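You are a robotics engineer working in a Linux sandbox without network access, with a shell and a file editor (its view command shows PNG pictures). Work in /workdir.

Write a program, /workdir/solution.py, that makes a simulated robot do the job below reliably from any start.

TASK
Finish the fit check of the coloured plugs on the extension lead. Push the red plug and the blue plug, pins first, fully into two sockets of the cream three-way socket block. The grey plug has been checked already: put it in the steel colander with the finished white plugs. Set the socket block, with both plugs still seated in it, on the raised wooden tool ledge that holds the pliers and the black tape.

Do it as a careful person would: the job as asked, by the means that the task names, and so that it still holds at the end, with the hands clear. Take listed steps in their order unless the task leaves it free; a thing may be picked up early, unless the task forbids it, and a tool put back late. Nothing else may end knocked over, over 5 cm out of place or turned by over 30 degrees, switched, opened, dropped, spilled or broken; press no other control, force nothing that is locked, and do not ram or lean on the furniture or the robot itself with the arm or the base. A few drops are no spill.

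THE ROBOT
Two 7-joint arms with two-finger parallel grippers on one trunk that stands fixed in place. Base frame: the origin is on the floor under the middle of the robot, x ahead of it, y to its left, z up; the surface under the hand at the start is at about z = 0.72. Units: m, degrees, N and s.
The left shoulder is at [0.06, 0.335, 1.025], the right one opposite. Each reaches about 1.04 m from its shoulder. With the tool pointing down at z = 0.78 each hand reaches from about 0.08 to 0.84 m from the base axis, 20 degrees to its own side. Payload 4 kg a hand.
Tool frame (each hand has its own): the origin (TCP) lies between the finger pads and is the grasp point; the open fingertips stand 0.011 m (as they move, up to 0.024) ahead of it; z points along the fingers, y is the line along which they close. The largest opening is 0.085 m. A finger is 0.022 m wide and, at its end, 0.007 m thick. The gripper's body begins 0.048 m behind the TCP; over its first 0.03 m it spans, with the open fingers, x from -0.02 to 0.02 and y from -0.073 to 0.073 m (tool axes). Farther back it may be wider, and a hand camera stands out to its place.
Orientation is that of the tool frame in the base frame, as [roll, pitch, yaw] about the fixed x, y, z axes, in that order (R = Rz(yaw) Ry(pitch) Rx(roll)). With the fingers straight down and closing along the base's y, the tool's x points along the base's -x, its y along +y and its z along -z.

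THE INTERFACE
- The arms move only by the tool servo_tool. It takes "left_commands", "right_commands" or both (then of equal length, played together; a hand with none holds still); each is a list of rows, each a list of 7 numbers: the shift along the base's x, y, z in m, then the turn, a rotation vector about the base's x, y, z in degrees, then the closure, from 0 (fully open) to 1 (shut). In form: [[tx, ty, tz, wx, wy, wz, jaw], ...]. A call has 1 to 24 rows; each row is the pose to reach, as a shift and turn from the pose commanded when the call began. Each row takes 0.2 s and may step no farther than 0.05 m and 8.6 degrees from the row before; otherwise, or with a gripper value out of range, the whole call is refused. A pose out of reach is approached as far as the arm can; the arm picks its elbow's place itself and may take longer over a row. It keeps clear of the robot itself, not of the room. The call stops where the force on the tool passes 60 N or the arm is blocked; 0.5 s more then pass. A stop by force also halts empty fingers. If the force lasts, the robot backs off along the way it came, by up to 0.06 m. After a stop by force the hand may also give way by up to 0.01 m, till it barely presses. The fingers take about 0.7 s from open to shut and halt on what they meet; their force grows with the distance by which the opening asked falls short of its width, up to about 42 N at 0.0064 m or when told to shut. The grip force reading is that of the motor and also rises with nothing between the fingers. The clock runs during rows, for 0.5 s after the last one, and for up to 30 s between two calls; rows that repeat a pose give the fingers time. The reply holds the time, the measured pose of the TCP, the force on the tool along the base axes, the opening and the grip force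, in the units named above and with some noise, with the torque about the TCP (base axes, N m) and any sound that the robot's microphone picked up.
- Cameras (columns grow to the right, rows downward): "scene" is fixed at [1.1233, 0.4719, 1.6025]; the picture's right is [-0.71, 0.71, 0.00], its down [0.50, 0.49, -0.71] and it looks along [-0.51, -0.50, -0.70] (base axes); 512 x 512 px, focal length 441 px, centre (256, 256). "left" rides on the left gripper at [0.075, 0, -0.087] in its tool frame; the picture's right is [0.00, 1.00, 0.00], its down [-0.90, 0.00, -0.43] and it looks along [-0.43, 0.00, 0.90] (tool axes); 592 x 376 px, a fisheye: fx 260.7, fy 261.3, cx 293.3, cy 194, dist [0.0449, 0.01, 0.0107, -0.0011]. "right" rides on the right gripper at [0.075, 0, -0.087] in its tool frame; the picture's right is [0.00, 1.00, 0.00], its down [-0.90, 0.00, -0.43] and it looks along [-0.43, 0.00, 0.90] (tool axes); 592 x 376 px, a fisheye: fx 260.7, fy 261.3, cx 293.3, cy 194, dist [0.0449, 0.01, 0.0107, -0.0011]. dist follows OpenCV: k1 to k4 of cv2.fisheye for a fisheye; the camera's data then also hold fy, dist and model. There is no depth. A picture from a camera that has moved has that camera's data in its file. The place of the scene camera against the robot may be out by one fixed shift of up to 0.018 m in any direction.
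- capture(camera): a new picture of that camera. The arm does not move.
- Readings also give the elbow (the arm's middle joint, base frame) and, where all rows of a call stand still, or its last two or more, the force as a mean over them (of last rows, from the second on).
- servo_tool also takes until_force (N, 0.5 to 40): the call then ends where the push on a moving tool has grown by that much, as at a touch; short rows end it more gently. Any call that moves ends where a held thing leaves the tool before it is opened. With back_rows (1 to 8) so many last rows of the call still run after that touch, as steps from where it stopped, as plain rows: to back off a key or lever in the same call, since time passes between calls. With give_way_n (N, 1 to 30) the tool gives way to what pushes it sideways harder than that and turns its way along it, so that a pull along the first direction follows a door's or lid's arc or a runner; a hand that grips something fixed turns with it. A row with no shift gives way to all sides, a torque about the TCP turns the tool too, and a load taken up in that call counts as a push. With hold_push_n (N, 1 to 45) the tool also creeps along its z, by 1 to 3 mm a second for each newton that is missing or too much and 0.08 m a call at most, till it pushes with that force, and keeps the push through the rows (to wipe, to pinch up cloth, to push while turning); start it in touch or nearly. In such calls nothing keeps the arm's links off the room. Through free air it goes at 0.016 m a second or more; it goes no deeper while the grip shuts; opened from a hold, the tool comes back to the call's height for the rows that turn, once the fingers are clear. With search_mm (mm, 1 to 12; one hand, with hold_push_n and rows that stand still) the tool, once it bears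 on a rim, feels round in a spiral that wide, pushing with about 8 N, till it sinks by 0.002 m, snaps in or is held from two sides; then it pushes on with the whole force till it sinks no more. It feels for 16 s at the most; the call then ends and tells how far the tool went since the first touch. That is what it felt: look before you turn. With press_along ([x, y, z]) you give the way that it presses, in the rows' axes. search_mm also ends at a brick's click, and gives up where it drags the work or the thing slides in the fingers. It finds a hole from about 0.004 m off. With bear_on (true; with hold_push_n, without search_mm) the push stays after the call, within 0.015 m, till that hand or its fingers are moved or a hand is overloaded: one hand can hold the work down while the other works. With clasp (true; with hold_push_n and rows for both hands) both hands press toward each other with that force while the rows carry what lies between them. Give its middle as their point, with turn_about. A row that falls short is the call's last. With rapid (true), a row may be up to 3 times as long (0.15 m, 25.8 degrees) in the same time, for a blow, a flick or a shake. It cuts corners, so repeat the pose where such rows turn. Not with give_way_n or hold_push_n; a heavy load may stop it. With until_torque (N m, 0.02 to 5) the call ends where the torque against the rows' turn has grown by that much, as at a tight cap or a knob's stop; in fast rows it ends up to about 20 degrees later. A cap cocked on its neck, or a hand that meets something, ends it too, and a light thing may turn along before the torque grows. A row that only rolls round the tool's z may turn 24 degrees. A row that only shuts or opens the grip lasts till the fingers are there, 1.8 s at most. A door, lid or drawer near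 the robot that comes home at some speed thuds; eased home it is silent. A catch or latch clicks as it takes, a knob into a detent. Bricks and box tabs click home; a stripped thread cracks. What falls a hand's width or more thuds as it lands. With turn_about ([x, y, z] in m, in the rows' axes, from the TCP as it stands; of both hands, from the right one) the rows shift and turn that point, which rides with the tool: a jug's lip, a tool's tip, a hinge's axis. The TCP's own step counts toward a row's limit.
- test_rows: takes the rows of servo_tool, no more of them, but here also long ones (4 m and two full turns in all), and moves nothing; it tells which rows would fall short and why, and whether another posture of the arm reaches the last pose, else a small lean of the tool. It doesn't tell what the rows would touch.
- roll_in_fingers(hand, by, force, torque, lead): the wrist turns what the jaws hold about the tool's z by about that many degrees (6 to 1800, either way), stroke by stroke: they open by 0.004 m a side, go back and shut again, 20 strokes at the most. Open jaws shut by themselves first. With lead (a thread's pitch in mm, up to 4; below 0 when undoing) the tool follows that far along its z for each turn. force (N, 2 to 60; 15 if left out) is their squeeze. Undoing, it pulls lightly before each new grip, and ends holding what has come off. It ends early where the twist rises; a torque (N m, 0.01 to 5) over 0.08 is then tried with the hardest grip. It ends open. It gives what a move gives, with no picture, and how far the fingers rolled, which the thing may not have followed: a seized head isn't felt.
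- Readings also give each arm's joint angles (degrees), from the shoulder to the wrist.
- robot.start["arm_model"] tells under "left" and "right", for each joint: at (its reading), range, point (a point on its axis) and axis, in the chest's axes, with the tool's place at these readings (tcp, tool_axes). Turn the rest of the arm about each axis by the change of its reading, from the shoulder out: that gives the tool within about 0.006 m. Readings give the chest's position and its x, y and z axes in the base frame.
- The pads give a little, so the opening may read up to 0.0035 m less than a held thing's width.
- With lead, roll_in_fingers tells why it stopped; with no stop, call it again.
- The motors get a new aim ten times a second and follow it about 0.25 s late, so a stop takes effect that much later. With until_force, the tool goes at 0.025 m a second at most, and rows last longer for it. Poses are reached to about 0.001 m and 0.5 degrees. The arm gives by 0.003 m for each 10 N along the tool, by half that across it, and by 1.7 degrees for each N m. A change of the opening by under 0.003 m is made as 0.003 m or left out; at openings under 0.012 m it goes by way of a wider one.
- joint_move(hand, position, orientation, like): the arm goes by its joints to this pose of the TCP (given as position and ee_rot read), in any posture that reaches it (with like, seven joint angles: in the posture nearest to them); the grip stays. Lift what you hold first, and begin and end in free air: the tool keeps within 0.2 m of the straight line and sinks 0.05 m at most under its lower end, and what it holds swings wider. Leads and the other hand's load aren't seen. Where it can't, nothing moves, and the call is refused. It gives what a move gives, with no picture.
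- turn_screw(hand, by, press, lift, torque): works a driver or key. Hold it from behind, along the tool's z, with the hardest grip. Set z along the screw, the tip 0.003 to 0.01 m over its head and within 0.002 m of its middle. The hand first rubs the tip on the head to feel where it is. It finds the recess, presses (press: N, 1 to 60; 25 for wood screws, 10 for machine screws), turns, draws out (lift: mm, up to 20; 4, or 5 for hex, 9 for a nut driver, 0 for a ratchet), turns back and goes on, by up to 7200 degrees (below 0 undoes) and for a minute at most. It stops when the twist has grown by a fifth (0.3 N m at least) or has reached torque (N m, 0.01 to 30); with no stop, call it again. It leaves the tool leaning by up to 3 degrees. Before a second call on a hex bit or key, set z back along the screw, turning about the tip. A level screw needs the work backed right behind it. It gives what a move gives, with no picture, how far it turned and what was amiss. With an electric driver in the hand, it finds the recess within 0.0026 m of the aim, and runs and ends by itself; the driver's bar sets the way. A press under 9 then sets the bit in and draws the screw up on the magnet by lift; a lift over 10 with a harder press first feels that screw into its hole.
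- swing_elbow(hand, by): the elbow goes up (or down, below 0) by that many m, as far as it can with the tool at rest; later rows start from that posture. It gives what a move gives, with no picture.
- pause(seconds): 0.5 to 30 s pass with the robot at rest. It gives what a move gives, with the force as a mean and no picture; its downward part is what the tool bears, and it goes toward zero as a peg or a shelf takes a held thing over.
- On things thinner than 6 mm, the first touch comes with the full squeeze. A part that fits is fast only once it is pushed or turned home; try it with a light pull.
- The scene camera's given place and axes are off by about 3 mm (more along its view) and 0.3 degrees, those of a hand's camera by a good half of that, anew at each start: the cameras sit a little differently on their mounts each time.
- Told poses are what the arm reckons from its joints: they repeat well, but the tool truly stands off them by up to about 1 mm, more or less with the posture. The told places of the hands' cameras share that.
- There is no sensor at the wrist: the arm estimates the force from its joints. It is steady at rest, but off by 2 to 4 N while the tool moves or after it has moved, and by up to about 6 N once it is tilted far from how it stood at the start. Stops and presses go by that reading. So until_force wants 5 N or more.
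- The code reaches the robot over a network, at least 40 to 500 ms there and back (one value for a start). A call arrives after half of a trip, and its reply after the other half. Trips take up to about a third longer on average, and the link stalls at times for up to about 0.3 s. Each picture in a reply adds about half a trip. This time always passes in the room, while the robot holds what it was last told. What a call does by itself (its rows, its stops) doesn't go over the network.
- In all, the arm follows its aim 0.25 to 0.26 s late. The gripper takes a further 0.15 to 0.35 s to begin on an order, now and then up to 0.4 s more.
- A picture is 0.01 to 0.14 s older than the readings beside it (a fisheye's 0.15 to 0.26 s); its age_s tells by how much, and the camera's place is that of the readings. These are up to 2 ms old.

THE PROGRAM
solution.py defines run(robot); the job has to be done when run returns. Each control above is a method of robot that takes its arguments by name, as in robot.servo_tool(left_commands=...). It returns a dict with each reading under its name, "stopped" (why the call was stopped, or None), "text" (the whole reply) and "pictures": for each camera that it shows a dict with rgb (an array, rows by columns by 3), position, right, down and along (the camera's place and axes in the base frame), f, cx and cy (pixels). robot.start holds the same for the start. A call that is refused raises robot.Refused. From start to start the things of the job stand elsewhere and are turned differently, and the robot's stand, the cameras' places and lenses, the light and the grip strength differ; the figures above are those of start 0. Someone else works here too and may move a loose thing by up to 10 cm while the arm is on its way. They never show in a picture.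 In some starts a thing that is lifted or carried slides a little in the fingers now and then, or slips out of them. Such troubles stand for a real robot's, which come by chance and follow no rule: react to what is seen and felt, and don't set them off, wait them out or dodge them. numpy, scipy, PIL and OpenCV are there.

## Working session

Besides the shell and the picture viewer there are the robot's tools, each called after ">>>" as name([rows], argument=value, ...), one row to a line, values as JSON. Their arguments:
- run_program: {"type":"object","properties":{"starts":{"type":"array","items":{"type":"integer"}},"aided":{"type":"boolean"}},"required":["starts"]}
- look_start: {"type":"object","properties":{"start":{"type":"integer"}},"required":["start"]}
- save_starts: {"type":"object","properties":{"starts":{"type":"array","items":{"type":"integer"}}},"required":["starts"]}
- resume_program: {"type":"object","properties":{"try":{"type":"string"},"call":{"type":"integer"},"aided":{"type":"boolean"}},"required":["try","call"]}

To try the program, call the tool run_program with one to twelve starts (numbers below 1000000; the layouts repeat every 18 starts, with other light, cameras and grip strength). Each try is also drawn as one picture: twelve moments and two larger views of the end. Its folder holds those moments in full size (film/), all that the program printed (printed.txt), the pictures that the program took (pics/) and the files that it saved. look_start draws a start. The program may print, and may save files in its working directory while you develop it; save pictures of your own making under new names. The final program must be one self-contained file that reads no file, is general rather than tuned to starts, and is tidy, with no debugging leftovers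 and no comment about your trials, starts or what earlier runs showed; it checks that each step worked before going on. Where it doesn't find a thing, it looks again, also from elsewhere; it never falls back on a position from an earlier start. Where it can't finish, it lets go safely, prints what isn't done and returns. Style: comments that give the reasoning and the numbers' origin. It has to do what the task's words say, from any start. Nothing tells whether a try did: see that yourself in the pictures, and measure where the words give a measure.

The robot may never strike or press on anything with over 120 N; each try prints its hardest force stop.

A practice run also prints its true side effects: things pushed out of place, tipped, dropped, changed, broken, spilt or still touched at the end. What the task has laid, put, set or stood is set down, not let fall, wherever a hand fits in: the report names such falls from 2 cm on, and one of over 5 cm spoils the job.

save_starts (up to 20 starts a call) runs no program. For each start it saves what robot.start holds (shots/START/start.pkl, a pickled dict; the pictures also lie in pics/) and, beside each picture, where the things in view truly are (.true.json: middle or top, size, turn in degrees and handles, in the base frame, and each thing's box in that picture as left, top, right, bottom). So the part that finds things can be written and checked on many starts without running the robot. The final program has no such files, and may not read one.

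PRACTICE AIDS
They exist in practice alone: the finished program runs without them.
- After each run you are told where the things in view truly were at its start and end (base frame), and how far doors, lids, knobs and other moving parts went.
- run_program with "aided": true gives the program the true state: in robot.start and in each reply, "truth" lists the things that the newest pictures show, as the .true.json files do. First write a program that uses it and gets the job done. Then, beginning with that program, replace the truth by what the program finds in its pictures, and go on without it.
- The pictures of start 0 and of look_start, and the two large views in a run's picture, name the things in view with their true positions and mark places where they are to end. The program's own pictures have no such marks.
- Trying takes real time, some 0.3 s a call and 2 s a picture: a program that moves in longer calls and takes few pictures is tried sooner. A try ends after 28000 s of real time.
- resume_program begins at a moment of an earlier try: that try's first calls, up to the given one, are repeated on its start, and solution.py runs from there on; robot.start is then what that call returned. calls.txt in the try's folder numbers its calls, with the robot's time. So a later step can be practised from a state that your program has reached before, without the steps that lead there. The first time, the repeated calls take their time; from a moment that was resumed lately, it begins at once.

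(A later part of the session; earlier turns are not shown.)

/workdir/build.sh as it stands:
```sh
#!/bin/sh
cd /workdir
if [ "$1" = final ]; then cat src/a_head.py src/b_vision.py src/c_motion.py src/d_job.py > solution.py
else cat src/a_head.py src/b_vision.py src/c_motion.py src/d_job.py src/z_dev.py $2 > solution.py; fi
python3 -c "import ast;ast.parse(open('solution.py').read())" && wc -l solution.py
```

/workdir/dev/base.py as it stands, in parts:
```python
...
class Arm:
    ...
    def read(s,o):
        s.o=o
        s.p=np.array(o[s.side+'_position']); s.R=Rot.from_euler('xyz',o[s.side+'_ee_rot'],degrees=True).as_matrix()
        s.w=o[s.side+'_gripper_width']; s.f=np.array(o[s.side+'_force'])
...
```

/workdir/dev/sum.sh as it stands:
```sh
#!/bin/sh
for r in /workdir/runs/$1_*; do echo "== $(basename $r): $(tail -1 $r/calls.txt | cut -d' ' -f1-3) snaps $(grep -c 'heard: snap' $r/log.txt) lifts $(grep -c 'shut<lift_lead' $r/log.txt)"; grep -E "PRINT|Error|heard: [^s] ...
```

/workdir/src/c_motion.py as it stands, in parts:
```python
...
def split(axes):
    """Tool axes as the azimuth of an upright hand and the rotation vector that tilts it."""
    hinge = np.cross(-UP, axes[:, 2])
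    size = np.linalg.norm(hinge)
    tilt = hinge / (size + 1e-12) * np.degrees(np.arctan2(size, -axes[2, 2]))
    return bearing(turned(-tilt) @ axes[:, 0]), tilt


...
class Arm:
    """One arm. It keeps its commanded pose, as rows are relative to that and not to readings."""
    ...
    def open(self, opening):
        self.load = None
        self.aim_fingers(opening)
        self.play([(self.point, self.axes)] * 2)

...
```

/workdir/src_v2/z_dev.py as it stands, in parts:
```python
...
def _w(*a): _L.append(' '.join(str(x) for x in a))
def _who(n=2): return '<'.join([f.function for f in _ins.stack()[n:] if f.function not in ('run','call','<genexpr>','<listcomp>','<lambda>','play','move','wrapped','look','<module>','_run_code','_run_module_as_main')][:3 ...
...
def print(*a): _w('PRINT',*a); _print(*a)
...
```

>>> run_program(starts=[110,101,102,103,104,105,106,107])

```text
start 110: the program ran to its end; ended at 247 s after 136 calls; force stops 0; side effects: none; picture: runs/018_start110/film.png
truly, at the start (base frame, m): red plug middle [0.55, 0.075, 0.727], turned -90.0 degrees; three-way socket block middle [0.594, 0.026, 0.73], turned -92.0 degrees; blue plug middle [0.55, -0.025, 0.727], turned -90.0 degrees; grey plug middle [0.6, -0.25, 0.727], turned -90.0 degrees; steel colander middle [0.825, -0.144, 0.763], turned -117.0 degrees; tool ledge top [0.65, 0.325, 0.805], turned -90.0 degrees; pliers handle middle [0.647, 0.294, 0.81], turned to 0.0 degrees (shut 0.0, open 36.0); steel pliers middle [0.652, 0.282, 0.809], turned -90.0 degrees; black screwdriver middle [0.666, 0.37, 0.814], turned 95.0 degrees; green plug middle [0.58, -0.4, 0.727], turned -90.0 degrees; insulating tape roll middle [0.714, 0.321, 0.814], turned -70.0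 degrees
truly, at the end (base frame, m): red plug middle [0.554, 0.296, 0.836], turned -1.0 degrees; three-way socket block middle [0.554, 0.324, 0.815], turned -1.0 degrees; blue plug middle [0.554, 0.352, 0.836], turned -1.0 degrees; grey plug middle [0.809, -0.142, 0.741], turned -95.0 degrees; steel colander middle [0.825, -0.144, 0.763], turned -117.0 degrees; tool ledge top [0.65, 0.325, 0.805], turned -90.0 degrees; pliers handle middle [0.647, 0.294, 0.81], turned to 0.0 degrees (shut 0.0, open 36.0); black screwdriver middle [0.666, 0.37, 0.814], turned 95.0 degrees; steel pliers middle [0.652, 0.282, 0.809], turned -90.0 degrees; green plug middle [0.58, -0.4, 0.727], turned -90.0 degrees; insulating tape roll middle [0.714, 0.321, 0.814], turned -70.0 degrees; glass cup middle [0.766, 0.289, 0.839], turned -90.0 degrees; orange tester screwdriver middle [0.71, -0.434, 0.726], turned 0.0 degrees; extension cord middle [0.551, 0.141, 0.728]
truly, parts that move: pliers handle turns from 0 (shut) to 36 (open) degrees: 0 at the start, 0 to 0 on the way, 0 at the end; right box flap turns from 0 (shut) to 212 (open) degrees: 212 at the start, 212 to 212 on the way, 212 at the end; left box flap turns from 0 (shut) to 204 (open) degrees: 204 at the start, 204 to 204 on the way, 204 at the end
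all done

start 101: the program ran to its end; ended at 239 s after 126 calls; force stops 0; side effects: none; picture: runs/018_start101/film.png
truly, at the start (base frame, m): red plug middle [0.55, 0.075, 0.727], turned -90.0 degrees; three-way socket block middle [0.496, -0.104, 0.73], turned 51.0 degrees; blue plug middle [0.55, -0.025, 0.727], turned -90.0 degrees; grey plug middle [0.6, -0.25, 0.727], turned -90.0 degrees; steel colander middle [0.825, -0.144, 0.763], turned -117.0 degrees; tool ledge top [0.65, 0.325, 0.805], turned -90.0 degrees; pliers handle middle [0.647, 0.294, 0.81], turned to 0.0 degrees (shut 0.0, open 36.0); steel pliers middle [0.652, 0.282, 0.809], turned -90.0 degrees; insulating tape roll middle [0.714, 0.321, 0.814], turned -70.0 degrees; black screwdriver middle [0.666, 0.37, 0.814], turned 95.0 degrees; glass cup middle [0.766, 0.289, 0.839], turned -90.0 degrees; extension cord middle [0.518, 0.1, 0.689]; plug cover middle [0.733, 0.12, 0.731], turned 48.0 degrees; white plug middle [0.787, 0.12, 0.761], turned 172.0 degrees; left box flap middle [0.847, 0.198, 0.79], turned to 204.0 degrees (shut 0.0, open 204.0); white plug middle [0.809, 0.148, 0.746], turned 135.0 degrees
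truly, at the end (base frame, m): red plug middle [0.554, 0.3, 0.836], turned 180.0 degrees; three-way socket block middle [0.553, 0.328, 0.815], turned 0.0 degrees; blue plug middle [0.554, 0.356, 0.836], turned 180.0 degrees; grey plug middle [0.805, -0.147, 0.742], turned -90.0 degrees; steel colander middle [0.825, -0.144, 0.763], turned -117.0 degrees; tool ledge top [0.65, 0.325, 0.805], turned -90.0 degrees; pliers handle middle [0.647, 0.294, 0.81], turned to 0.0 degrees (shut 0.0, open 36.0); black screwdriver middle [0.666, 0.37, 0.814], turned 95.0 degrees; steel pliers middle [0.652, 0.282, 0.809], turned -90.0 degrees; green plug middle [0.58, -0.4, 0.727], turned -90.0 degrees; insulating tape roll middle [0.714, 0.321, 0.814], turned -70.0 degrees; glass cup middle [0.766, 0.289, 0.839], turned -90.0 degrees; orange tester screwdriver middle [0.71, -0.434, 0.726], turned 0.0 degrees; extension cord middle [0.524, 0.149, 0.701]
truly, parts that move: pliers handle turns from 0 (shut) to 36 (open) degrees: 0 at the start, 0 to 0 on the way, 0 at the end; left box flap turns from 0 (shut) to 204 (open) degrees: 204 at the start, 204 to 204 on the way, 204 at the end; right box flap turns from 0 (shut) to 212 (open) degrees: 212 at the start, 212 to 212 on the way, 212 at the end
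all done

start 102: the program ran to its end; ended at 243 s after 124 calls; force stops 0; side effects: none; picture: runs/018_start102/film.png
truly, at the start (base frame, m): red plug middle [0.5, 0.075, 0.727], turned -90.0 degrees; three-way socket block middle [0.469, -0.117, 0.73], turned 127.0 degrees; blue plug middle [0.5, -0.025, 0.727], turned -90.0 degrees; grey plug middle [0.55, -0.25, 0.727], turned -90.0 degrees; steel colander middle [0.775, -0.144, 0.763], turned -117.0 degrees; tool ledge top [0.6, 0.325, 0.805], turned -90.0 degrees; pliers handle middle [0.597, 0.294, 0.81], turned to 0.0 degrees (shut 0.0, open 36.0); steel pliers middle [0.602, 0.282, 0.809], turned -90.0 degrees; insulating tape roll middle [0.664, 0.321, 0.814], turned -70.0 degrees; glass cup middle [0.716, 0.289, 0.839], turned -90.0 degrees; extension cord middle [0.465, 0.137, 0.674]; black screwdriver middle [0.616, 0.37, 0.814], turned 95.0 degrees; green plug middle [0.53, -0.4, 0.727], turned -90.0 degrees; plug cover middle [0.683, 0.12, 0.731], turned 48.0 degrees; lead plug middle [0.683, 0.12, 0.724], turned 48.0 degrees; white plug middle [0.737, 0.12, 0.761], turned 172.0 degrees
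truly, at the end (base frame, m): red plug middle [0.503, 0.295, 0.836], turned 0.0 degrees; three-way socket block middle [0.504, 0.323, 0.815], turned 0.0 degrees; blue plug middle [0.504, 0.351, 0.836], turned 0.0 degrees; grey plug middle [0.763, -0.146, 0.744], turned -95.0 degrees; steel colander middle [0.775, -0.144, 0.763], turned -117.0 degrees; tool ledge top [0.6, 0.325, 0.805], turned -90.0 degrees; black screwdriver middle [0.616, 0.37, 0.814], turned 95.0 degrees; pliers handle middle [0.597, 0.294, 0.81], turned to 0.0 degrees (shut 0.0, open 36.0); steel pliers middle [0.602, 0.282, 0.809], turned -90.0 degrees; insulating tape roll middle [0.664, 0.321, 0.814], turned -70.0 degrees; green plug middle [0.53, -0.4, 0.727], turned -90.0 degrees; glass cup middle [0.716, 0.289, 0.839], turned -90.0 degrees; orange tester screwdriver middle [0.66, -0.434, 0.726], turned 0.0 degrees; extension cord middle [0.464, 0.167, 0.686]
truly, parts that move: pliers handle turns from 0 (shut) to 36 (open) degrees: 0 at the start, 0 to 0 on the way, 0 at the end; right box flap turns from 0 (shut) to 212 (open) degrees: 212 at the start, 212 to 212 on the way, 212 at the end; left box flap turns from 0 (shut) to 204 (open) degrees: 204 at the start, 204 to 204 on the way, 204 at the end
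all done

start 103: the program ran to its end; ended at 258 s after 126 calls; force stops 0; side effects: none; picture: runs/018_start103/film.png
truly, at the start (base frame, m): red plug middle [0.45, 0.025, 0.727], turned -90.0 degrees; three-way socket block middle [0.522, -0.196, 0.73], turned -167.0 degrees; blue plug middle [0.45, -0.075, 0.727], turned -90.0 degrees; grey plug middle [0.5, -0.3, 0.727], turned -90.0 degrees; steel colander middle [0.725, -0.194, 0.763], turned -117.0 degrees; tool ledge top [0.55, 0.275, 0.805], turned -90.0 degrees; green plug middle [0.48, -0.45, 0.727], turned -90.0 degrees; white plug middle [0.697, -0.25, 0.737], turned 85.0 degrees; orange tester screwdriver middle [0.61, -0.484, 0.726], turned 0.0 degrees; white plug middle [0.678, -0.209, 0.733], turned -151.0 degrees; white plug middle [0.672, -0.171, 0.74], turned 161.0 degrees; white plug middle [0.734, -0.258, 0.737], turned -82.0 degrees; steel pliers middle [0.552, 0.232, 0.809], turned -90.0 degrees; pliers handle middle [0.547, 0.244, 0.81], turned to 0.0 degrees (shut 0.0, open 36.0); white plug middle [0.743, -0.213, 0.733], turned 150.0 degrees; white plug middle [0.737, -0.178, 0.743], turned -72.0 degrees
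truly, at the end (base frame, m): red plug middle [0.455, 0.249, 0.836], turned -1.0 degrees; three-way socket block middle [0.455, 0.277, 0.815], turned -1.0 degrees; blue plug middle [0.455, 0.305, 0.836], turned -1.0 degrees; grey plug middle [0.713, -0.193, 0.744], turned -99.0 degrees; steel colander middle [0.725, -0.194, 0.763], turned -117.0 degrees; tool ledge top [0.55, 0.275, 0.805], turned -90.0 degrees; black screwdriver middle [0.566, 0.32, 0.814], turned 95.0 degrees; pliers handle middle [0.547, 0.244, 0.81], turned to 0.0 degrees (shut 0.0, open 36.0); green plug middle [0.48, -0.45, 0.727], turned -90.0 degrees; steel pliers middle [0.552, 0.232, 0.809], turned -90.0 degrees; insulating tape roll middle [0.614, 0.271, 0.814], turned -70.0 degrees; glass cup middle [0.666, 0.239, 0.839], turned -90.0 degrees; orange tester screwdriver middle [0.61, -0.484, 0.726], turned 0.0 degrees; white plug middle [0.697, -0.25, 0.737], turned 85.0 degrees; extension cord middle [0.41, 0.111, 0.685]
truly, parts that move: pliers handle turns from 0 (shut) to 36 (open) degrees: 0 at the start, 0 to 0 on the way, 0 at the end; right box flap turns from 0 (shut) to 212 (open) degrees: 212 at the start, 212 to 212 on the way, 212 at the end; left box flap turns from 0 (shut) to 204 (open) degrees: 204 at the start, 204 to 204 on the way, 204 at the end
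all done

start 104: the program ran to its end; ended at 223 s after 123 calls; force stops 0; side effects: none; picture: runs/018_start104/film.png
truly, at the start (base frame, m): red plug middle [0.55, 0.025, 0.727], turned -90.0 degrees; three-way socket block middle [0.583, -0.186, 0.73], turned 168.0 degrees; blue plug middle [0.55, -0.075, 0.727], turned -90.0 degrees; grey plug middle [0.6, -0.3, 0.727], turned -90.0 degrees; steel colander middle [0.825, -0.194, 0.763], turned -117.0 degrees; tool ledge top [0.65, 0.275, 0.805], turned -90.0 degrees; pliers handle middle [0.647, 0.244, 0.81], turned to 0.0 degrees (shut 0.0, open 36.0); steel pliers middle [0.652, 0.232, 0.809], turned -90.0 degrees; insulating tape roll middle [0.714, 0.271, 0.814], turned -70.0 degrees; green plug middle [0.58, -0.45, 0.727], turned -90.0 degrees; black screwdriver middle [0.666, 0.32, 0.814], turned 95.0 degrees; extension cord middle [0.516, 0.09, 0.674]; glass cup middle [0.766, 0.239, 0.839], turned -90.0 degrees
truly, at the end (base frame, m): red plug middle [0.556, 0.241, 0.836], turned 1.0 degrees; three-way socket block middle [0.556, 0.269, 0.815], turned 1.0 degrees; blue plug middle [0.555, 0.297, 0.836], turned 1.0 degrees; grey plug middle [0.809, -0.193, 0.741], turned -95.0 degrees; steel colander middle [0.825, -0.194, 0.763], turned -117.0 degrees; tool ledge top [0.65, 0.275, 0.805], turned -90.0 degrees; black screwdriver middle [0.666, 0.32, 0.814], turned 95.0 degrees; green plug middle [0.58, -0.45, 0.727], turned -90.0 degrees; pliers handle middle [0.647, 0.244, 0.81], turned to 0.0 degrees (shut 0.0, open 36.0); steel pliers middle [0.652, 0.232, 0.809], turned -90.0 degrees; insulating tape roll middle [0.714, 0.271, 0.814], turned -70.0 degrees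; orange tester screwdriver middle [0.71, -0.484, 0.726], turned 0.0 degrees; glass cup middle [0.766, 0.239, 0.839], turned -90.0 degrees; extension cord middle [0.51, 0.12, 0.684]
truly, parts that move: pliers handle turns from 0 (shut) to 36 (open) degrees: 0 at the start, 0 to 0 on the way, 0 at the end; right box flap turns from 0 (shut) to 212 (open) degrees: 212 at the start, 212 to 212 on the way, 212 at the end; left box flap turns from 0 (shut) to 204 (open) degrees: 204 at the start, 204 to 204 on the way, 204 at the end
all done

start 105: the program ran to its end; ended at 259 s after 125 calls; force stops 0; side effects: none; picture: runs/018_start105/film.png
truly, at the start (base frame, m): red plug middle [0.5, 0.075, 0.727], turned -90.0 degrees; three-way socket block middle [0.463, -0.11, 0.73], turned -178.0 degrees; blue plug middle [0.5, -0.025, 0.727], turned -90.0 degrees; grey plug middle [0.55, -0.25, 0.727], turned -90.0 degrees; steel colander middle [0.775, -0.144, 0.763], turned -117.0 degrees; tool ledge top [0.6, 0.325, 0.805], turned -90.0 degrees; steel pliers middle [0.602, 0.282, 0.809], turned -90.0 degrees; pliers handle middle [0.597, 0.294, 0.81], turned to 0.0 degrees (shut 0.0, open 36.0); glass cup middle [0.716, 0.289, 0.839], turned -90.0 degrees; insulating tape roll middle [0.664, 0.321, 0.814], turned -70.0 degrees; plug cover middle [0.683, 0.12, 0.731], turned 48.0 degrees; black screwdriver middle [0.616, 0.37, 0.814], turned 95.0 degrees; white plug middle [0.737, 0.12, 0.761], turned 172.0 degrees; lead plug middle [0.683, 0.12, 0.724], turned 48.0 degrees; extension cord middle [0.464, 0.123, 0.678]; white plug middle [0.739, 0.076, 0.746], turned 1.0 degrees
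truly, at the end (base frame, m): red plug middle [0.504, 0.3, 0.836], turned -1.0 degrees; three-way socket block middle [0.505, 0.328, 0.815], turned -1.0 degrees; blue plug middle [0.505, 0.356, 0.836], turned -1.0 degrees; grey plug middle [0.754, -0.145, 0.74], turned -95.0 degrees; steel colander middle [0.775, -0.144, 0.763], turned -117.0 degrees; tool ledge top [0.6, 0.325, 0.805], turned -90.0 degrees; black screwdriver middle [0.616, 0.37, 0.814], turned 95.0 degrees; pliers handle middle [0.597, 0.294, 0.81], turned to 0.0 degrees (shut 0.0, open 36.0); steel pliers middle [0.602, 0.282, 0.809], turned -90.0 degrees; insulating tape roll middle [0.664, 0.321, 0.814], turned -70.0 degrees; green plug middle [0.53, -0.4, 0.727], turned -90.0 degrees; glass cup middle [0.716, 0.289, 0.839], turned -90.0 degrees; orange tester screwdriver middle [0.66, -0.434, 0.726], turned 0.0 degrees; extension cord middle [0.462, 0.152, 0.69]
truly, parts that move: pliers handle turns from 0 (shut) to 36 (open) degrees: 0 at the start, 0 to 0 on the way, 0 at the end; right box flap turns from 0 (shut) to 212 (open) degrees: 212 at the start, 212 to 212 on the way, 212 at the end; left box flap turns from 0 (shut) to 204 (open) degrees: 204 at the start, 204 to 204 on the way, 204 at the end
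all done

start 106: the program ran to its end; ended at 247 s after 124 calls; force stops 0; side effects: none; picture: runs/018_start106/film.png
truly, at the start (base frame, m): red plug middle [0.45, -0.025, 0.727], turned -90.0 degrees; three-way socket block middle [0.429, -0.209, 0.73], turned 34.0 degrees; blue plug middle [0.45, -0.125, 0.727], turned -90.0 degrees; grey plug middle [0.5, -0.35, 0.727], turned -90.0 degrees; steel colander middle [0.725, -0.244, 0.763], turned -117.0 degrees; tool ledge top [0.55, 0.225, 0.805], turned -90.0 degrees; pliers handle middle [0.547, 0.194, 0.81], turned to 0.0 degrees (shut 0.0, open 36.0); steel pliers middle [0.552, 0.182, 0.809], turned -90.0 degrees; insulating tape roll middle [0.614, 0.221, 0.814], turned -70.0 degrees; glass cup middle [0.666, 0.189, 0.839], turned -90.0 degrees; black screwdriver middle [0.566, 0.27, 0.814], turned 95.0 degrees; plug cover middle [0.633, 0.02, 0.731], turned 48.0 degrees; white plug middle [0.687, 0.02, 0.761], turned 172.0 degrees; extension cord middle [0.422, -0.007, 0.692]; left box flap middle [0.747, 0.099, 0.79], turned to 204.0 degrees (shut 0.0, open 204.0); white plug middle [0.709, 0.048, 0.746], turned 135.0 degrees
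truly, at the end (base frame, m): red plug middle [0.459, 0.199, 0.836], turned 180.0 degrees; three-way socket block middle [0.459, 0.227, 0.815], turned 0.0 degrees; blue plug middle [0.459, 0.255, 0.836], turned 180.0 degrees; grey plug middle [0.712, -0.244, 0.743], turned -99.0 degrees; steel colander middle [0.725, -0.244, 0.763], turned -117.0 degrees; tool ledge top [0.55, 0.225, 0.805], turned -90.0 degrees; black screwdriver middle [0.566, 0.27, 0.814], turned 95.0 degrees; green plug middle [0.48, -0.5, 0.727], turned -90.0 degrees; pliers handle middle [0.547, 0.194, 0.81], turned to 0.0 degrees (shut 0.0, open 36.0); insulating tape roll middle [0.614, 0.221, 0.814], turned -70.0 degrees; steel pliers middle [0.552, 0.182, 0.809], turned -90.0 degrees; orange tester screwdriver middle [0.61, -0.534, 0.726], turned 0.0 degrees; glass cup middle [0.666, 0.189, 0.839], turned -90.0 degrees; white plug middle [0.697, -0.3, 0.737], turned 85.0 degrees; white plug middle [0.678, -0.259, 0.733], turned -151.0 degrees; white plug middle [0.672, -0.221, 0.74], turned 161.0 degrees
truly, parts that move: pliers handle turns from 0 (shut) to 36 (open) degrees: 0 at the start, 0 to 0 on the way, 0 at the end; left box flap turns from 0 (shut) to 204 (open) degrees: 204 at the start, 204 to 204 on the way, 204 at the end; right box flap turns from 0 (shut) to 212 (open) degrees: 212 at the start, 212 to 212 on the way, 212 at the end
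all done

start 107: the program ran to its end; ended at 234 s after 126 calls; force stops 0; side effects: none; picture: runs/018_start107/film.png
truly, at the start (base frame, m): red plug middle [0.55, 0.025, 0.727], turned -90.0 degrees; three-way socket block middle [0.605, -0.192, 0.73], turned -180.0 degrees; blue plug middle [0.55, -0.075, 0.727], turned -90.0 degrees; grey plug middle [0.6, -0.3, 0.727], turned -90.0 degrees; steel colander middle [0.825, -0.194, 0.763], turned -117.0 degrees; tool ledge top [0.65, 0.275, 0.805], turned -90.0 degrees; green plug middle [0.58, -0.45, 0.727], turned -90.0 degrees; pliers handle middle [0.647, 0.244, 0.81], turned to 0.0 degrees (shut 0.0, open 36.0); steel pliers middle [0.652, 0.232, 0.809], turned -90.0 degrees; extension cord middle [0.517, 0.084, 0.674]; insulating tape roll middle [0.714, 0.271, 0.814], turned -70.0 degrees; white plug middle [0.772, -0.171, 0.74], turned 161.0 degrees; glass cup middle [0.766, 0.239, 0.839], turned -90.0 degrees
truly, at the end (base frame, m): red plug middle [0.553, 0.245, 0.836], turned 0.0 degrees; three-way socket block middle [0.553, 0.273, 0.815], turned 0.0 degrees; blue plug middle [0.552, 0.301, 0.836], turned 0.0 degrees; grey plug middle [0.81, -0.194, 0.743], turned -93.0 degrees; steel colander middle [0.825, -0.194, 0.763], turned -117.0 degrees; tool ledge top [0.65, 0.275, 0.805], turned -90.0 degrees; black screwdriver middle [0.666, 0.32, 0.814], turned 95.0 degrees; green plug middle [0.58, -0.45, 0.727], turned -90.0 degrees; pliers handle middle [0.647, 0.244, 0.81], turned to 0.0 degrees (shut 0.0, open 36.0); steel pliers middle [0.652, 0.232, 0.809], turned -90.0 degrees; insulating tape roll middle [0.714, 0.271, 0.814], turned -70.0 degrees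; orange tester screwdriver middle [0.71, -0.484, 0.726], turned 0.0 degrees; glass cup middle [0.766, 0.239, 0.839], turned -90.0 degrees; extension cord middle [0.509, 0.115, 0.685]
truly, parts that move: pliers handle turns from 0 (shut) to 36 (open) degrees: 0 at the start, 0 to 0 on the way, 0 at the end; right box flap turns from 0 (shut) to 212 (open) degrees: 212 at the start, 212 to 212 on the way, 212 at the end; left box flap turns from 0 (shut) to 204 (open) degrees: 204 at the start, 204 to 204 on the way, 204 at the end
all done
```

```bash
cd /workdir && dev/sum.sh 018; grep -h "lower<enter_socket" runs/018*/log.txt | awk '{gsub(/[\[\],]/,""); print $7}' | tr '\n' ' '
```

```text
== 018_start101: 126 238.7 s snaps 2 lifts 0
PRINT all done
== 018_start102: 124 242.5 s snaps 2 lifts 0
PRINT all done
== 018_start103: 126 257.4 s snaps 2 lifts 0
PRINT all done
== 018_start104: 123 223.2 s snaps 2 lifts 0
PRINT all done
== 018_start105: 125 259.2 s snaps 2 lifts 0
PRINT all done
== 018_start106: 124 247.3 s snaps 2 lifts 0
PRINT all done
== 018_start107: 126 233.9 s snaps 2 lifts 0
PRINT all done
== 018_start110: 136 247.3 s snaps 2 lifts 1
PRINT all done
0.7891 0.7839 0.7871 0.7807 0.789 0.783 0.7872 0.783 0.7929 0.7863 0.7877 0.7763 0.7907 0.7794 0.7954 0.7882 0.7932 0.7869 0.791 0.7794 0.7908 0.7799 0.79 0.7785 0.7878 0.7822 0.7899 0.7829 0.792 0.781 0.7893 0.7779 
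```

View /workdir/runs/018_start106/film.png

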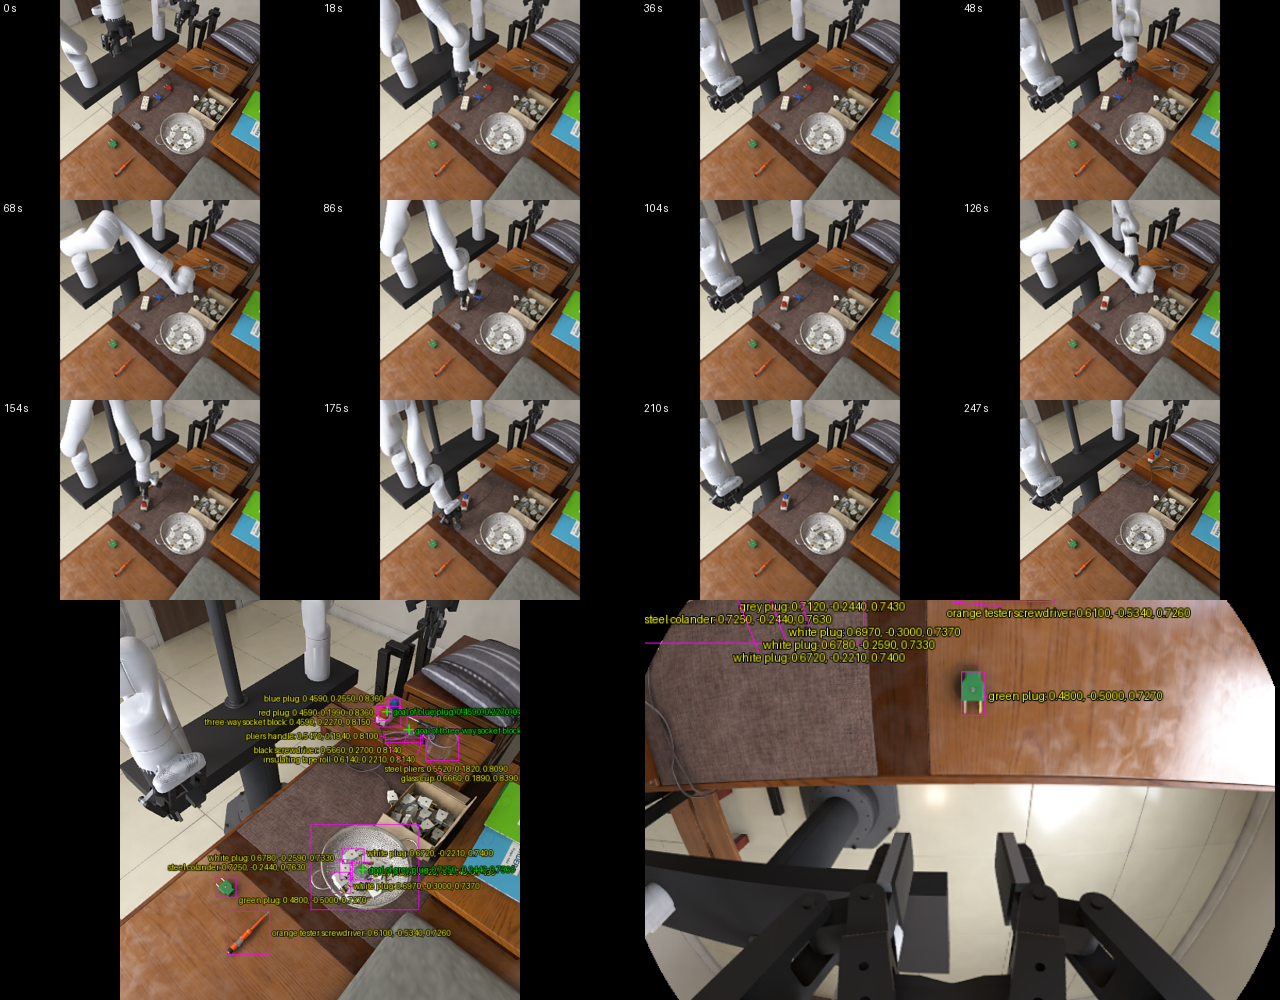

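```bash
cd /workdir && cat > dev/dist2.py <<'E'
import re,glob,sys,numpy as np
L={}
t=open('/workdir/layouts.txt').read().split('--- ')[1:]
for blk in t:
    n=int(blk.split()[0]); d={}
    for k,nm in (('red','red plug'),('blue','blue plug'),('grey','grey plug'),('block','three-way'),('colander','steel col')):
        m=re.search(nm+r'\s*\[([-.\d]+),([-.\d]+)',blk); d[k]=np.array([float(m[1]),float(m[2])])
    L[n]=d
for f in sorted(glob.glob(f'/workdir/runs/{sys.argv[1]}*/log.txt')):
    n=int(f.split('/')[-2].split('start')[1])%18; out=[]; moved=False
    for ln,l in enumerate(open(f),1):
        if 'carry_block' in l: break
        m=re.match(r'\s+= find_(plug (\w+)|block|colander) Place\(\[\s*([-.\de]+)\s+([-.\de]+)\s*\]\s*(.*)',l)
        if m:
            k=m[2] or m[1]
            if k=='green': continue
            d=np.array([float(m[3]),float(m[4])])-L[n][k]
            if np.linalg.norm(d)>0.012: out.append(f'{ln}:{k}{np.round(d*1000).astype(int)}{m[5][-5:-1]}')
    if out: print(f.split('/')[-2],n,*out[:6])
E
python3 dev/dist2.py '01[5-9]'
```

```text
016_start61 7 6:red[16 -1]0.64
016_start80 8 177:block[-61  51]1.62 183:block[-64  50]2.05
017_start92 2 137:red[-8 -9]0.53 153:red[-10 -12]0.51 158:red[ -8 -12]0.87 173:red[-9 -9]0.81 186:red[-10 -13]0.90 222:grey[140 368]0.95
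017_start98 8 176:block[-61  44]1.52 182:block[-67  45]1.94
018_start101 11 6:red[18 -7]0.64
```

```bash
cd /workdir && cat > dev/mkslip.py <<'E'
# usage: mkslip.py layout:tag:occurrence:side ...
import sys,re
pos={}
for blk in open('/workdir/layouts.txt').read().split('--- ')[1:]:
    m=re.match(r'(\d+) (\[.*?\])',blk); pos[int(m[1])]=eval(m[2])
S={}
for a in sys.argv[1:]:
    l,tag,k,side=a.split(':'); S.setdefault(int(l),[]).append((tag,int(k),side))
open('/workdir/dev/slip.py','w').write(f'''
_POS={pos!r}; _S={S!r}; _cnt=Counter(); _play=Arm.play
def play(self,poses,**o):
    lay=min(_POS,key=lambda l:np.linalg.norm(np.subtract(_POS[l],self.robot.start['left_position'])))
    who=_who()
    for tag,k,side in _S.get(lay,[]):
        if who.startswith(tag):
            _cnt[tag,k]+=1
            if _cnt[tag,k]==k:
                w=self.robot.r.capture(camera='scene')[side+'_gripper_width']; j=1-(w+0.012)/0.085
                _w('PRINT INJECT',tag,k,side,w)
                self.robot.servo_tool(**{{side+'_commands':[[0]*6+[j]]*5+[[0]*6+[1.0]]*4}})
    return _play(self,poses,**o)
Arm.play=play
''')
E
python3 dev/mkslip.py '3:hand_over:2:left' '4:hand_over:3:left' '6:travel<close_in<enter_socket:2:right' '7:enter_socket<insert:3:right' '14:put_grey_away:2:right' '17:carry_block:1:left' '1:carry_block:2:left' && ./build.sh dev dev/slip.py
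```

```text
1293 solution.py
```

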